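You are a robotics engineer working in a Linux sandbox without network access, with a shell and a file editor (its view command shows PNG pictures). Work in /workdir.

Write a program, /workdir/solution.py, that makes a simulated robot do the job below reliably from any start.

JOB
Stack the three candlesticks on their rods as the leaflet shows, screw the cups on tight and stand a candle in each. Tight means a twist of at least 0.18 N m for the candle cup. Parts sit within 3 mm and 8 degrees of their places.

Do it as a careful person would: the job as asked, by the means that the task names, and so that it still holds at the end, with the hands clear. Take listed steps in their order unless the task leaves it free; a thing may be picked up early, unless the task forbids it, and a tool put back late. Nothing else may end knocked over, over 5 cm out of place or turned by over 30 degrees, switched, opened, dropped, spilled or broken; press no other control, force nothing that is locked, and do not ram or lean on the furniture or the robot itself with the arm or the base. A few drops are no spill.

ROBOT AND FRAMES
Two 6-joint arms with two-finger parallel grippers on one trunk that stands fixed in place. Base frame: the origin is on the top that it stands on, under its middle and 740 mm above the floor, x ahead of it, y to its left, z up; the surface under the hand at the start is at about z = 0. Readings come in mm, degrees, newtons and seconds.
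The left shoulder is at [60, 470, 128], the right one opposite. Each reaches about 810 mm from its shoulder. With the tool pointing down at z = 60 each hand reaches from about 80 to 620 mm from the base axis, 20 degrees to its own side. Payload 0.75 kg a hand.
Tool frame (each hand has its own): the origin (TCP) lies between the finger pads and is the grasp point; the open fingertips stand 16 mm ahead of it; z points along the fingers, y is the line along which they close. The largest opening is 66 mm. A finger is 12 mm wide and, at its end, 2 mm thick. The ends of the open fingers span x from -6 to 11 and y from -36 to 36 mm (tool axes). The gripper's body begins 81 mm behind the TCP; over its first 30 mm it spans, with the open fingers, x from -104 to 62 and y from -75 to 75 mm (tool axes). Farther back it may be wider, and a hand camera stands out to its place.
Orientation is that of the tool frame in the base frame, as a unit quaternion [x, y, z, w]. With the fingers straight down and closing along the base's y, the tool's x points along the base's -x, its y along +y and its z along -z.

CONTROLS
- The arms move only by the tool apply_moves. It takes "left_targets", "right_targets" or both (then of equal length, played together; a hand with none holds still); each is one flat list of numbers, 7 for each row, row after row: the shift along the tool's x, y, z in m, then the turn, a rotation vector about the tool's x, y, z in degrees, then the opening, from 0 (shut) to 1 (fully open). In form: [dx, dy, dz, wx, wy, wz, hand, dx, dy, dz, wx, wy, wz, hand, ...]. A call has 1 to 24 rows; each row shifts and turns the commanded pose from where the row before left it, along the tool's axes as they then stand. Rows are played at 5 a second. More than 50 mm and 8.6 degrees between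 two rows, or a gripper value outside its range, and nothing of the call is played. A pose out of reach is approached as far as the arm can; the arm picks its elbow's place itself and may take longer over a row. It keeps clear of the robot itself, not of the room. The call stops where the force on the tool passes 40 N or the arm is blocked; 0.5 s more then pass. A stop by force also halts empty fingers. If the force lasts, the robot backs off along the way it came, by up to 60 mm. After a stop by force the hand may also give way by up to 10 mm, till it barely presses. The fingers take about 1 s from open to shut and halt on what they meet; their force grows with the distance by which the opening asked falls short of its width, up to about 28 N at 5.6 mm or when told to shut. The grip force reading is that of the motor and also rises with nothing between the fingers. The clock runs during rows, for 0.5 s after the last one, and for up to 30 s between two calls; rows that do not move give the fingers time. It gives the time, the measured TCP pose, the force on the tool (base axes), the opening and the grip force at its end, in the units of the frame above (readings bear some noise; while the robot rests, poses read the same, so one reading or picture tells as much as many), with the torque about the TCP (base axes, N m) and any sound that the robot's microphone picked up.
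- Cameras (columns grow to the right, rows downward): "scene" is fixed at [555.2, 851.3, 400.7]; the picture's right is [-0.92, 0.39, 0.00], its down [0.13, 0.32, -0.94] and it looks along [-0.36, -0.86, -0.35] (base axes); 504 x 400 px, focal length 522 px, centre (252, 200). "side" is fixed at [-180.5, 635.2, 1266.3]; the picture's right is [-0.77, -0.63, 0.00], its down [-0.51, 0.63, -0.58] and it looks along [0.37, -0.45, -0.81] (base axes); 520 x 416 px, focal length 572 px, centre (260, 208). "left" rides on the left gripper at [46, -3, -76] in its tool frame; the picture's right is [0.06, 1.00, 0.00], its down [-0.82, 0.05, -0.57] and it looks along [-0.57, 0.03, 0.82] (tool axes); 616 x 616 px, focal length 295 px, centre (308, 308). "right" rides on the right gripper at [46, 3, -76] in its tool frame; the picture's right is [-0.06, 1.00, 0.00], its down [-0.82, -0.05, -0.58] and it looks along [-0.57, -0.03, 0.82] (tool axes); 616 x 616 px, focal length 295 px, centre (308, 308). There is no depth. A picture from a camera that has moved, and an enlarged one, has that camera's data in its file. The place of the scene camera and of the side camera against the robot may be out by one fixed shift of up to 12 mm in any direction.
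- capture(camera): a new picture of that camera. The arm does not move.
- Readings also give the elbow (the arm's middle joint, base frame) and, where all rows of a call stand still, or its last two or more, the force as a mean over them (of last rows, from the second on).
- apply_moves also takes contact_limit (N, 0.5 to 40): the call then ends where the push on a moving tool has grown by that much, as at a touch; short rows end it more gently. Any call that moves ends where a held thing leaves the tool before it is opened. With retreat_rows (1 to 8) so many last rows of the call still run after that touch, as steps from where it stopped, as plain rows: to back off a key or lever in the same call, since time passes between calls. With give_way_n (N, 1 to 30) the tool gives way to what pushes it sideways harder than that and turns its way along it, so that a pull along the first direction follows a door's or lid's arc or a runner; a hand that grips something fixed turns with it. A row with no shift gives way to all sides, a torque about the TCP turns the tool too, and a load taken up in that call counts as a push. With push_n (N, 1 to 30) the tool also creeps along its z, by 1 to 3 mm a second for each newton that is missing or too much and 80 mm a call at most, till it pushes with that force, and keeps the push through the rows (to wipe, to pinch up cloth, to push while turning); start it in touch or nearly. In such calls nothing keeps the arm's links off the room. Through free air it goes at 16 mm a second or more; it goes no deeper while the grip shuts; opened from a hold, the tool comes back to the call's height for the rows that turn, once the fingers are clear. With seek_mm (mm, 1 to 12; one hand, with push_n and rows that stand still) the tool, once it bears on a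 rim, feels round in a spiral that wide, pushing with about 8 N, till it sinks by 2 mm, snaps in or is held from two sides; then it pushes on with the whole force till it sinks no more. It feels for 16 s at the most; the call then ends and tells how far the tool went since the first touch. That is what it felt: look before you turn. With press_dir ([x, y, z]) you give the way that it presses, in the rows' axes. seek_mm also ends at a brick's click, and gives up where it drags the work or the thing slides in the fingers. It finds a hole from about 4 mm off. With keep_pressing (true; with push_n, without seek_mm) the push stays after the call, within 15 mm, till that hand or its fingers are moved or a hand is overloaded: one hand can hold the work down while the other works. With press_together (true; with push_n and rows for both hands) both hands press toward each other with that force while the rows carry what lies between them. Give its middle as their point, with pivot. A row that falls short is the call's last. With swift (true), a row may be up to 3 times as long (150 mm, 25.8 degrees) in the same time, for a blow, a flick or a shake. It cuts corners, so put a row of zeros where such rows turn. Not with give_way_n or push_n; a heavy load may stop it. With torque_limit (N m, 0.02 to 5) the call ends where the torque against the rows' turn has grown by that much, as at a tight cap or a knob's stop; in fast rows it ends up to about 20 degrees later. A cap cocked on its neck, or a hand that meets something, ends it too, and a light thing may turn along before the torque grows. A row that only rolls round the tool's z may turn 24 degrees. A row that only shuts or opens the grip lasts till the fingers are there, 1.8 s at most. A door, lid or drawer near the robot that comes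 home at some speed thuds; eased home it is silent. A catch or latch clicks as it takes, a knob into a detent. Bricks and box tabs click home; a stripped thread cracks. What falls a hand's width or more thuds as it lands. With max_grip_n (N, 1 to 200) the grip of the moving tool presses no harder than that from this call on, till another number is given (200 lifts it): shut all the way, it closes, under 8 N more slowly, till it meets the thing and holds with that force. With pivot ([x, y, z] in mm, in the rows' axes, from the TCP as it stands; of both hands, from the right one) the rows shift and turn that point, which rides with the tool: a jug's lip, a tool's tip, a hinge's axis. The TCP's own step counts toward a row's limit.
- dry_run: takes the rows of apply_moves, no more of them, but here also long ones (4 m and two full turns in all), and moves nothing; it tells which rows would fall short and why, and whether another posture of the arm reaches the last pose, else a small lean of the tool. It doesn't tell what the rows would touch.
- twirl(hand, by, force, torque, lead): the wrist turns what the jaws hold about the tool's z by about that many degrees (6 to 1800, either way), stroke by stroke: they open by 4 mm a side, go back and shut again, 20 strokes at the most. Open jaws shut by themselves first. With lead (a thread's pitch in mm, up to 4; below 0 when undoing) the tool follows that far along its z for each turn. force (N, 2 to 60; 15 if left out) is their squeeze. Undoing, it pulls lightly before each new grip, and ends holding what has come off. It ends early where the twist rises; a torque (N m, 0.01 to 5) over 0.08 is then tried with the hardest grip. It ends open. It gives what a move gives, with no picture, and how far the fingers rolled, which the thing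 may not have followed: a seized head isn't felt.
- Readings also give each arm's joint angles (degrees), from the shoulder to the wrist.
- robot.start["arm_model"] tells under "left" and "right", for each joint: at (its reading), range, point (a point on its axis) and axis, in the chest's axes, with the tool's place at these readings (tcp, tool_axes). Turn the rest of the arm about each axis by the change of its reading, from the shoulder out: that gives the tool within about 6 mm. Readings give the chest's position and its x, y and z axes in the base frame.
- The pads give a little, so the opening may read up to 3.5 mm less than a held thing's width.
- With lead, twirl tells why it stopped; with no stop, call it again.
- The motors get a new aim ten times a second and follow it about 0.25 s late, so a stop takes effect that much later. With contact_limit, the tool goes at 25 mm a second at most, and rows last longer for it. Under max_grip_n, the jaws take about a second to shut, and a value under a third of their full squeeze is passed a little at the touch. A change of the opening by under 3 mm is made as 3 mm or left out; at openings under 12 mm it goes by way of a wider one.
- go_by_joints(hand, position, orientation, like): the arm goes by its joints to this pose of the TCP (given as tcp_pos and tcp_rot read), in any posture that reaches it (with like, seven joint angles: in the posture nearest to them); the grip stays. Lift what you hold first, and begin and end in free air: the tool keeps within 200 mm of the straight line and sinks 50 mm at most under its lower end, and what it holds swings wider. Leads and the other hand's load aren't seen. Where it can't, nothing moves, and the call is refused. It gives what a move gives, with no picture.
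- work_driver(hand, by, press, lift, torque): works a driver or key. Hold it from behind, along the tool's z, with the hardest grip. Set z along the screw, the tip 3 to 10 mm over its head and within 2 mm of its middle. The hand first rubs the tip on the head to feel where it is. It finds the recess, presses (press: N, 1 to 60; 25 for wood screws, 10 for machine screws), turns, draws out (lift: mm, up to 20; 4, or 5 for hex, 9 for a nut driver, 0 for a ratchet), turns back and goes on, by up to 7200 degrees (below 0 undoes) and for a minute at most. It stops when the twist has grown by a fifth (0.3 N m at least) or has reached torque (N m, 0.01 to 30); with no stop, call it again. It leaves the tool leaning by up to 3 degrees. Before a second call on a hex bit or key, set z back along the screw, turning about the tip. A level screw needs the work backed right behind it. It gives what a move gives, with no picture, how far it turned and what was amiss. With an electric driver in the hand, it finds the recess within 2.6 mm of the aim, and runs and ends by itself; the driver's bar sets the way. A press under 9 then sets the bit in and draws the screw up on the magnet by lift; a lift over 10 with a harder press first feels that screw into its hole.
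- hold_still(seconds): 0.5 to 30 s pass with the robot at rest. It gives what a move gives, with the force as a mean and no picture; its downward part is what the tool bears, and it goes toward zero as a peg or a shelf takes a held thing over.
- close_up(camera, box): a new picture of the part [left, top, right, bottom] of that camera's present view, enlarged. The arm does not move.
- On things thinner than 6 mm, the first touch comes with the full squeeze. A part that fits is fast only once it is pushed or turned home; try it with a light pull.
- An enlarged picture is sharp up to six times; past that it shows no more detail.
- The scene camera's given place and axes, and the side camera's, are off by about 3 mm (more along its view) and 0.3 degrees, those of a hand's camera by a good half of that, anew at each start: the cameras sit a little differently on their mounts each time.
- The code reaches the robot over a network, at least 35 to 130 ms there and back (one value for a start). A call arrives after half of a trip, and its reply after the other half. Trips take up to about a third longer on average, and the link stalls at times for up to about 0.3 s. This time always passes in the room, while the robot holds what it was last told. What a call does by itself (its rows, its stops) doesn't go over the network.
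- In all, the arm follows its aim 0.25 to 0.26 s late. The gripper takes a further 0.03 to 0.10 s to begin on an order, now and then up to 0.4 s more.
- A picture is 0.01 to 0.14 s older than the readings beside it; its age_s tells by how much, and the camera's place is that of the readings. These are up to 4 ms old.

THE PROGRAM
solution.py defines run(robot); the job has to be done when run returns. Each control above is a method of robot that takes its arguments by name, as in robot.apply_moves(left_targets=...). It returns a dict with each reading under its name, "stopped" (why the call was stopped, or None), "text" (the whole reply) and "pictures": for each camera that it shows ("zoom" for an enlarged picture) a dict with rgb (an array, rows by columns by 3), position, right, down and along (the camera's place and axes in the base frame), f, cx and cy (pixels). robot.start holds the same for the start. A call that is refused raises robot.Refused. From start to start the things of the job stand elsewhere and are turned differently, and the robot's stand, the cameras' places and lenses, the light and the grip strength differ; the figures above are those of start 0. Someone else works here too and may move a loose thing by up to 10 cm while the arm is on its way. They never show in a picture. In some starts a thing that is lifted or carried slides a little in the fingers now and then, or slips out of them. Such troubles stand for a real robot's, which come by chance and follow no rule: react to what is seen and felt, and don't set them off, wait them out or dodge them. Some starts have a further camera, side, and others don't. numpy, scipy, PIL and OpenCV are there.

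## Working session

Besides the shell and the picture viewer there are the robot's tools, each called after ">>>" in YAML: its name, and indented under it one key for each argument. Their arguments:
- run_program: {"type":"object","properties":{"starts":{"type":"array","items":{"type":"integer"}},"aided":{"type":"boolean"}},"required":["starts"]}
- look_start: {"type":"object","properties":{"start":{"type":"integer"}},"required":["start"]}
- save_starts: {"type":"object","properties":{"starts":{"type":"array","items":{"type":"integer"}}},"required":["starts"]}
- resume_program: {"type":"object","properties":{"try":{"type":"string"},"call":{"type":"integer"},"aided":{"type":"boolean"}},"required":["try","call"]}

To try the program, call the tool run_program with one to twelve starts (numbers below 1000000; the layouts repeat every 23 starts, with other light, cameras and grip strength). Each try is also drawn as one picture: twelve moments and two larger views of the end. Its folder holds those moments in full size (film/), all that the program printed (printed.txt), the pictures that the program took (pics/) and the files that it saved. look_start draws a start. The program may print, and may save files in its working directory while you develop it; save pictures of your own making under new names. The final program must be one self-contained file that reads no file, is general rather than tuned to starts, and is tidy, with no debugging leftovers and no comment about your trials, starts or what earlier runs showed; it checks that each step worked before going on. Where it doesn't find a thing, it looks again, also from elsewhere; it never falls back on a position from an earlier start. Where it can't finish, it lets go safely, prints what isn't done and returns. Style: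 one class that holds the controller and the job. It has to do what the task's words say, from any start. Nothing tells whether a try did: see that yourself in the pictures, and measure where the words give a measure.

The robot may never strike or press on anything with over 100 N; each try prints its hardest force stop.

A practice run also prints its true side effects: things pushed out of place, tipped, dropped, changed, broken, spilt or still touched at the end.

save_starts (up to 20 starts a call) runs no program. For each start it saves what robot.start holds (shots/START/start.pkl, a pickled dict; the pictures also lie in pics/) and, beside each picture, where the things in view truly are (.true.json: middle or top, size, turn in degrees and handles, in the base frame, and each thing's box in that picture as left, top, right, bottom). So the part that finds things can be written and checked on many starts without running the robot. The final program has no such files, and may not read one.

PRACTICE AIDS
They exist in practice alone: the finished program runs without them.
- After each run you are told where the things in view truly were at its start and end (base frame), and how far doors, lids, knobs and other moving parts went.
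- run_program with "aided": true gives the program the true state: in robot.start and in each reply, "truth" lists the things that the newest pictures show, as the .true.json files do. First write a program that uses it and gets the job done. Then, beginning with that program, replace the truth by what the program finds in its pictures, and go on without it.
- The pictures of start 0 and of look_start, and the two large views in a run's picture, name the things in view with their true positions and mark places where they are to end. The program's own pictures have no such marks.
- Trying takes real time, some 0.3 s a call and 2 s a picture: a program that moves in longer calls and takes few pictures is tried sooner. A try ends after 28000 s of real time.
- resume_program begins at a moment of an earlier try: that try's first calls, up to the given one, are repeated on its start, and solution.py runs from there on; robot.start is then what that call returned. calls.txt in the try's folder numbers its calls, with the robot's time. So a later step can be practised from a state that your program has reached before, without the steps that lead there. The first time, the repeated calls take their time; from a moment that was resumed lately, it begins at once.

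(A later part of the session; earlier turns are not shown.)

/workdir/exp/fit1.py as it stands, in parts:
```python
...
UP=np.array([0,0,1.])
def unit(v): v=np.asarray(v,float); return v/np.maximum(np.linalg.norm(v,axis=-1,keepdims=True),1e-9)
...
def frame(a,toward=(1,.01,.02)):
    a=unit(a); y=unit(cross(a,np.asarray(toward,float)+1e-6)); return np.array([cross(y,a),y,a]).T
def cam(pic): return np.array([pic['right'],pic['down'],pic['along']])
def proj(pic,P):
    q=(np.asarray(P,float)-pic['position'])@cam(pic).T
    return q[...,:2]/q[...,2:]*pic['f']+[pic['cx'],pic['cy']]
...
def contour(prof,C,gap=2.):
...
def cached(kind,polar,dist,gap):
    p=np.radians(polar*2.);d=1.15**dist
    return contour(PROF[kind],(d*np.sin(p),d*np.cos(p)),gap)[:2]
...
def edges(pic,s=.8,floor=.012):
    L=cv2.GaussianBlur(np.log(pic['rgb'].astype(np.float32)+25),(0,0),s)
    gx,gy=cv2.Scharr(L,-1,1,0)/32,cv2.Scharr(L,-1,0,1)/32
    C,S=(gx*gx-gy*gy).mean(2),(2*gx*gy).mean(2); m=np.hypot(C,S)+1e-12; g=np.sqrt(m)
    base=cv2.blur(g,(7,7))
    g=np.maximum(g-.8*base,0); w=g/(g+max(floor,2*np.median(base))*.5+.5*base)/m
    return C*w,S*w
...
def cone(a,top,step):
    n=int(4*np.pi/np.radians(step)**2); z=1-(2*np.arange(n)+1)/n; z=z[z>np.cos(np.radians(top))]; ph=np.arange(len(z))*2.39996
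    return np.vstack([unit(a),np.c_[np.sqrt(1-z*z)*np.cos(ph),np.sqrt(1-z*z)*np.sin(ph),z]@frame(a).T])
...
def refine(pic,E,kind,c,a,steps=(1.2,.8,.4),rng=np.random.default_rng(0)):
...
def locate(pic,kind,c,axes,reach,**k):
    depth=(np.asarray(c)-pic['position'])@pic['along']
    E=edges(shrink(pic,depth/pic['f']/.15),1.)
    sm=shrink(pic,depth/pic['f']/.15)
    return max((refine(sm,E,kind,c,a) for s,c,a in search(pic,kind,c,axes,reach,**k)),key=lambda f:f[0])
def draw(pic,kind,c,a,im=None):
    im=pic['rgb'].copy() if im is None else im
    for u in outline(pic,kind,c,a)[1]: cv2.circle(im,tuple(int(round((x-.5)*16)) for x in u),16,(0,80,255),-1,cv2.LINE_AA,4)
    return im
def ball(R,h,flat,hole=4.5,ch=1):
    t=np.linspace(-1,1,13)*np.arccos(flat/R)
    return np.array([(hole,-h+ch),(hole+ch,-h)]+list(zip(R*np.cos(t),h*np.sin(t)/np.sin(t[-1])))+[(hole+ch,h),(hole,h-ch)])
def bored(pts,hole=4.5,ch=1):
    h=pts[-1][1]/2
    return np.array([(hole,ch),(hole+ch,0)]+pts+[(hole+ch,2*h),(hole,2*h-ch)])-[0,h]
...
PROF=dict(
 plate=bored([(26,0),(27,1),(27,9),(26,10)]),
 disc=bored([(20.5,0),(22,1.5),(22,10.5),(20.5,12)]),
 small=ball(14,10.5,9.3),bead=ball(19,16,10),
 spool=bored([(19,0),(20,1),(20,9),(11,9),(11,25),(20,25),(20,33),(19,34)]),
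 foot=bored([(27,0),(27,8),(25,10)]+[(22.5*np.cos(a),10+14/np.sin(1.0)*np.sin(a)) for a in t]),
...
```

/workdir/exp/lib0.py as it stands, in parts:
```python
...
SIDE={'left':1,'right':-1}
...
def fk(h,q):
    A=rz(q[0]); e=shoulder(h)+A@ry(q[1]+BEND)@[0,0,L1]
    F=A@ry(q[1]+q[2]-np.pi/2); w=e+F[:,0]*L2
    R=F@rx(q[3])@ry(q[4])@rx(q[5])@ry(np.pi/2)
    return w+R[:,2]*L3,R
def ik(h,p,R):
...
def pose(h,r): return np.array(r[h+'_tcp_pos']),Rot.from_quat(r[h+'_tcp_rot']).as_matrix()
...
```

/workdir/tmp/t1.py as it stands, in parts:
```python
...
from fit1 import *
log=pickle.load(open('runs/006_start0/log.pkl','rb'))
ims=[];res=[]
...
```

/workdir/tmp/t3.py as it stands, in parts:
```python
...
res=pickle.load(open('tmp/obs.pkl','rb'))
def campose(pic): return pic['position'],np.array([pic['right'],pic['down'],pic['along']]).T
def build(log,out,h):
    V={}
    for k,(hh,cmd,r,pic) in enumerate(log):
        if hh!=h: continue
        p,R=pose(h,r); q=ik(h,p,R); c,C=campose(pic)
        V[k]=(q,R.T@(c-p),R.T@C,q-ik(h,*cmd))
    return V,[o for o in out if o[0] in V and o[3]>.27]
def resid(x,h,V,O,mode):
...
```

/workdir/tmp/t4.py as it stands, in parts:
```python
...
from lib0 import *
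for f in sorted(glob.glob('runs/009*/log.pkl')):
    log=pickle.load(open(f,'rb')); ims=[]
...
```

View /workdir/tmp/m.png

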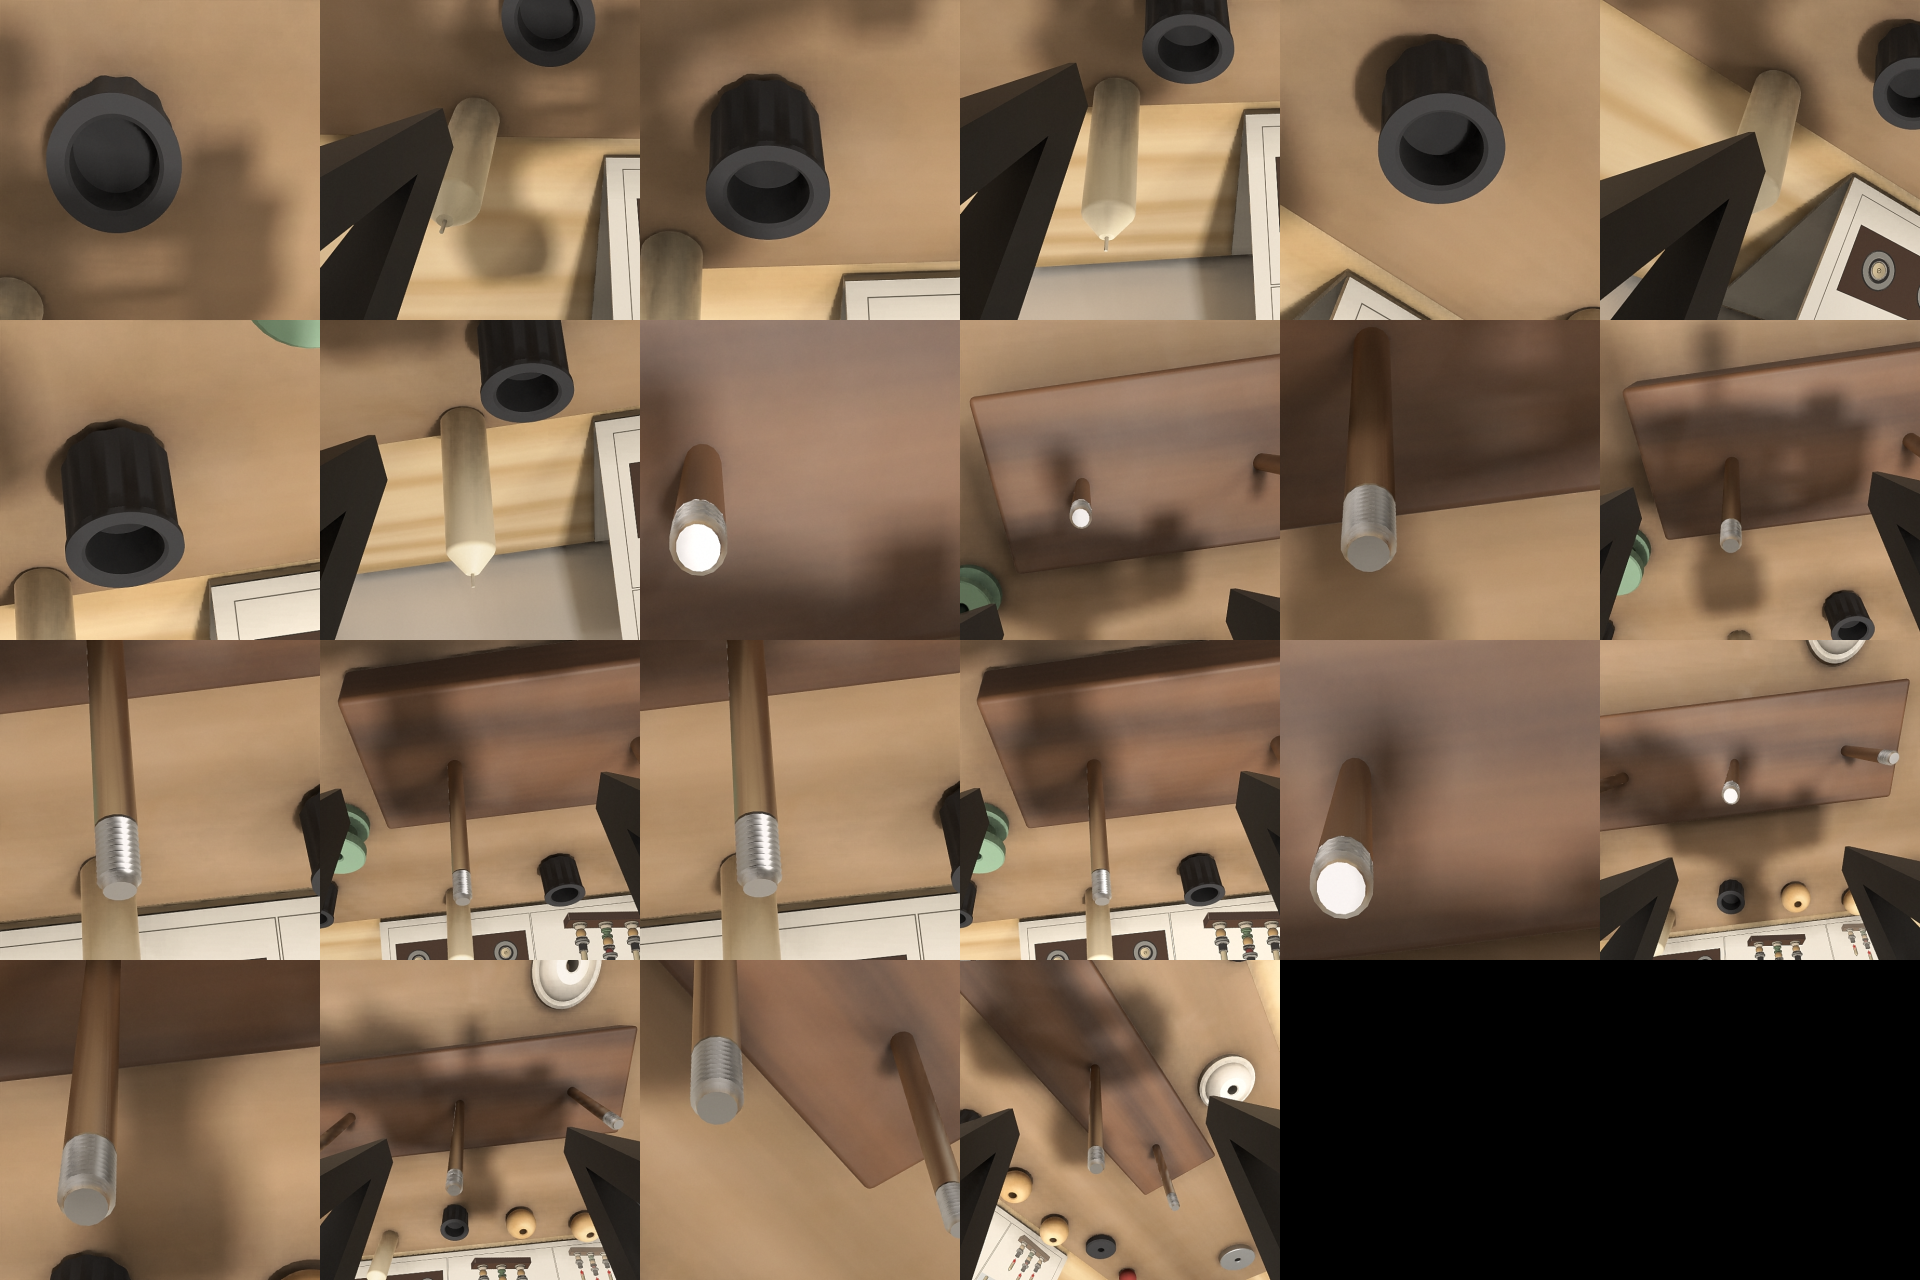

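```bash
cd /workdir
cat > tmp/t5.py <<'E'
import sys,pickle,time,glob; sys.path.insert(0,'exp'); sys.path.insert(0,'tmp')
import fit1
from fit1 import *
from lib0 import *
from scipy.optimize import least_squares
import t3
# calibration of layout 0
f,log,out=t3.res[0]; X={}
for h in SIDE:
    V,O=t3.build(log,out,h); sig=np.r_[[3]*6,[.2]*3,[3]*3,[2]*2,[2]*6,[1]*6]
    X[h]=least_squares(lambda x:np.r_[t3.resid(x,h,V,O,'gain'),x/sig*.5],np.zeros(26),loss='cauchy',f_scale=1.5).x
def fix(h,z,r):
    x=X[h];p,R=pose(h,r);q=ik(h,p,R);t=R.T@(z['position']-p);M=R.T@cam(z).T
    p,R=fk(h,q+np.radians(x[:6]+x[14:20]*(q-[0,0,1.5,0,1.5,0])));M=R@M
    return dict(z,position=p+R@(t+x[9:12]),right=M[:,0],down=M[:,1],along=M[:,2])
D={}
for tag,h,P,w,z in pickle.load(open('runs/006_start0/log.pkl','rb'))[:-2]: D.setdefault(tag,[]).append([z,P])
for f in sorted(glob.glob('runs/009*/log.pkl')):
    for k,(tag,h,P,cmd,r,z) in enumerate(pickle.load(open(f,'rb'))):
        z['rgb']=cv2.imdecode(z['rgb'],1)
        if tag in('cup','rod') or (tag=='candle' and k in(20,24)) or (tag=='spool' and k in (0,10)): D.setdefault(tag,[]).append([fix(h,z,r),P])
t=np.linspace(0,1,7)
M=dict(
 plate=(dict(c=1,cz=1,hole=4.5,ch=1),lambda c,cz,hole,ch:bored([(27-c,0),(27,cz),(27,10-cz),(27-c,10)],hole,ch)),
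 disc=(dict(c=1.5,cz=1.5,hole=4.5,ch=1),lambda c,cz,hole,ch:bored([(22-c,0),(22,cz),(22,12-cz),(22-c,12)],hole,ch)),
 small=(dict(h=10.5,flat=9.3,hole=4.5,ch=1),lambda h,flat,hole,ch:ball(14,h,flat,hole,ch)),
 bead=(dict(h=16,flat=10,hole=4.5,ch=1),lambda h,flat,hole,ch:ball(19,h,flat,hole,ch)),
 spool=(dict(c=1,cz=1,f=9,w=11,hole=4.5,ch=1),lambda c,cz,f,w,hole,ch:bored([(20,0),(20,f),(w,f),(w,34-f),(20,34-f),(20,34-cz),(20-c,34)],hole,ch)),
 foot=(dict(h1=8,r2=25,h2=10,r3=22.5,r4=12,hole=4.5,ch=1),lambda h1,r2,h2,r3,r4,hole,ch:bored([(27,0),(27,h1),(r2,h2)]+[(r3*np.cos(a*np.arccos(r4/r3)),h2+(24-h2)*np.sin(a*np.arccos(r4/r3))/np.sin(np.arccos(r4/r3))) for a in t],hole,ch)),
 candle=(dict(s=76,r=3,H=86),lambda s,r,H:np.array([(0,0),(11,0),(11,s),(r,H),(0,H)])-[0,43.]),
 cup=(dict(b=16,f=2,ri=11.5,ch=1,d=16,H=34),lambda b,f,ri,ch,d,H:np.array([(0,-H),(b,-H),(b,-f),(18,-f),(18,0),(ri+ch,0),(ri,-ch),(ri,-d),(0,-d)])+[0,17.]),
 rod=(dict(rs=3.75,L=14,tp=2.5,rf=2.8),lambda rs,L,tp,rf:np.array([(0,-22),(rs,-22),(rs,-L),(4,-L),(4,-tp),(rf,0),(0,0)])+[0,5.]),
)
def score(kind,prof,items):
    tot=0
    for z,E,c,a in items:
        v=z['position']-c;F=frame(a,v);v=v@F;P,T=contour(prof,(v[0],v[2]),1.)[:2];P,T=P@F.T,T@F.T;u=proj(z,c+P);n=unit(proj(z,c+P+T*.1)-u)[:,::-1]*[1,-1]
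        xy=(u[:,None]-.5).astype(np.float32)
        tot+=sum(cv2.remap(m,xy[...,0],xy[...,1],cv2.INTER_LINEAR)[:,0]*w for m,w in zip(E,(n[:,0]**2-n[:,1]**2,2*n[:,0]*n[:,1]))).mean()
    return tot/len(items)
ims=[]
for kind in sys.argv[1:]:
    par,fn=M[kind]; items=[]
    for it in range(5):
        PROF[kind]=fn(**par);cached.cache_clear()
        if it<2:
            items=[]
            for z,P in D[kind]:
                s,c,a=locate(z,kind,P,cone(UP,8,4),28 if kind!='rod' else 8,grain=.7 if kind!='rod' else .25);items.append([z,edges(z,1.5),c,a])
        for i in items: i[2:]=refine(i[0],i[1],kind,i[2],i[3],steps=(.5,.3))[1:]
        for k in par:
            c=[par[k]+d for d in np.linspace(-1,1,11)*(2 if it<2 and k in 'f d H L s w' else .7 if it<3 else .25)]
            c=[v for v in c if v>.05]
            par[k]=max(c,key=lambda v:score(kind,fn(**dict(par,**{k:v})),items))
    PROF[kind]=fn(**par);cached.cache_clear()
    print(kind,{k:round(float(v),2) for k,v in par.items()},round(score(kind,PROF[kind],items),3))
    if kind in('cup','rod','spool','candle'):
        for i in items: print('   ',i[2].round(1),np.degrees(i[3][:2]).round(1))
    ims+=[draw(i[0],kind,i[2],i[3]) for i in items[1:3]]
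ims+=[0*ims[0]]*5
cv2.imwrite('tmp/m.png',np.vstack([np.hstack(ims[i:i+3]) for i in range(0,len(ims)-5,3)])[:,:,::-1])
E
export OMP_NUM_THREADS=1; python3 tmp/t5.py plate disc small bead spool;  python3 tmp/t5.py foot candle cup rod
```

```text
plate {'c': 1.0, 'cz': 1.05, 'hole': 4.5, 'ch': 1.05} 0.485
disc {'c': 1.97, 'cz': 2.01, 'hole': 4.55, 'ch': 1.0} 0.467
small {'h': 10.5, 'flat': 9.3, 'hole': 4.55, 'ch': 1.0} 0.481
bead {'h': 16.1, 'flat': 10.14, 'hole': 4.5, 'ch': 1.05} 0.408
spool {'c': 1.0, 'cz': 0.95, 'f': 7.99, 'w': 10.6, 'hole': 4.5, 'ch': 1.09} 0.457
    [ 380.1 -276.6   27.4] [1.1 4.1]
    [ 379.1 -271.7   17.2] [0.9 4.8]
    [ 379.8 -270.7   11.6] [0.7 5.1]
    [ 373.6 -259.8   24.6] [ 0.9 -0.1]
    [ 374.3 -259.4   24.5] [ 0.9 -0.1]
    [ 372.8 -259.3   22.1] [ 1.  -0.2]
    [ 373.3 -258.7   21.8] [ 1.1 -0.2]
foot {'h1': 8.37, 'r2': 25.0, 'h2': 10.51, 'r3': 21.94, 'r4': 12.0, 'hole': 4.45, 'ch': 1.1} 0.391
candle {'s': 75.5, 'r': 3.0, 'H': 85.9} 0.389
    [ 309.  -418.4   47.4] [2.9 3.6]
    [ 307.6 -414.3   38.4] [1.4 4. ]
    [ 501.4 -348.3   40. ] [-0.5  0. ]
    [ 502.  -349.6   37.2] [-5.   1.1]
    [ 501.7 -346.9   37.6] [-0.9  0.1]
    [ 502.8 -349.    34.9] [-4.9  1.1]
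cup {'b': 17.04, 'f': 2.19, 'ri': 12.06, 'ch': 1.14, 'd': 16.75, 'H': 31.39} 0.437
    [ 452.2 -307.6   15. ] [ 1.2 -0.6]
    [ 451.  -311.3   13.5] [ 1.3 -0.2]
    [ 451.2 -305.3   15. ] [0.8 0.2]
    [ 450.3 -312.7   11.7] [ 1.4 -0.3]
    [ 451.7 -306.8   12.1] [ 1.3 -0.8]
    [ 451.1 -310.1   11. ] [ 1.5 -0.3]
    [ 451.3 -304.3   12.4] [0.8 0.1]
    [ 451.1 -312.2    9.4] [ 1.5 -0.2]
rod {'rs': 4.03, 'L': 13.95, 'tp': 2.73, 'rf': 2.94} 0.42
    [ 314.1 -167.9  126.3] [ 0.3 -0.1]
    [ 313.5 -170.3  124. ] [-0.5  0.1]
    [ 313.3 -173.1  119.2] [-1.6  0.1]
    [ 313.3 -173.1  119.1] [-1.6  0.1]
    [318.4 -62.6 181.3] [0.3 0.3]
    [316.7 -65.  179.7] [-0.8  0.5]
    [316.6 -67.3 179.1] [-0.3 -1.4]
    [ 313.5 -167.7  123.8] [ 0.5 -0.2]
    [ 312.8 -169.5  121.1] [-0.5  0. ]
    [ 313.8 -172.4  116.8] [-1.5  0. ]
    [ 313.7 -172.5  116.8] [-1.6  0. ]
    [317.8 -62.2 179. ] [0.3 0.1]
    [316.  -64.2 176.8] [-0.6  0.4]
    [315.6 -66.9 177.2] [-0.4 -1.6]
```

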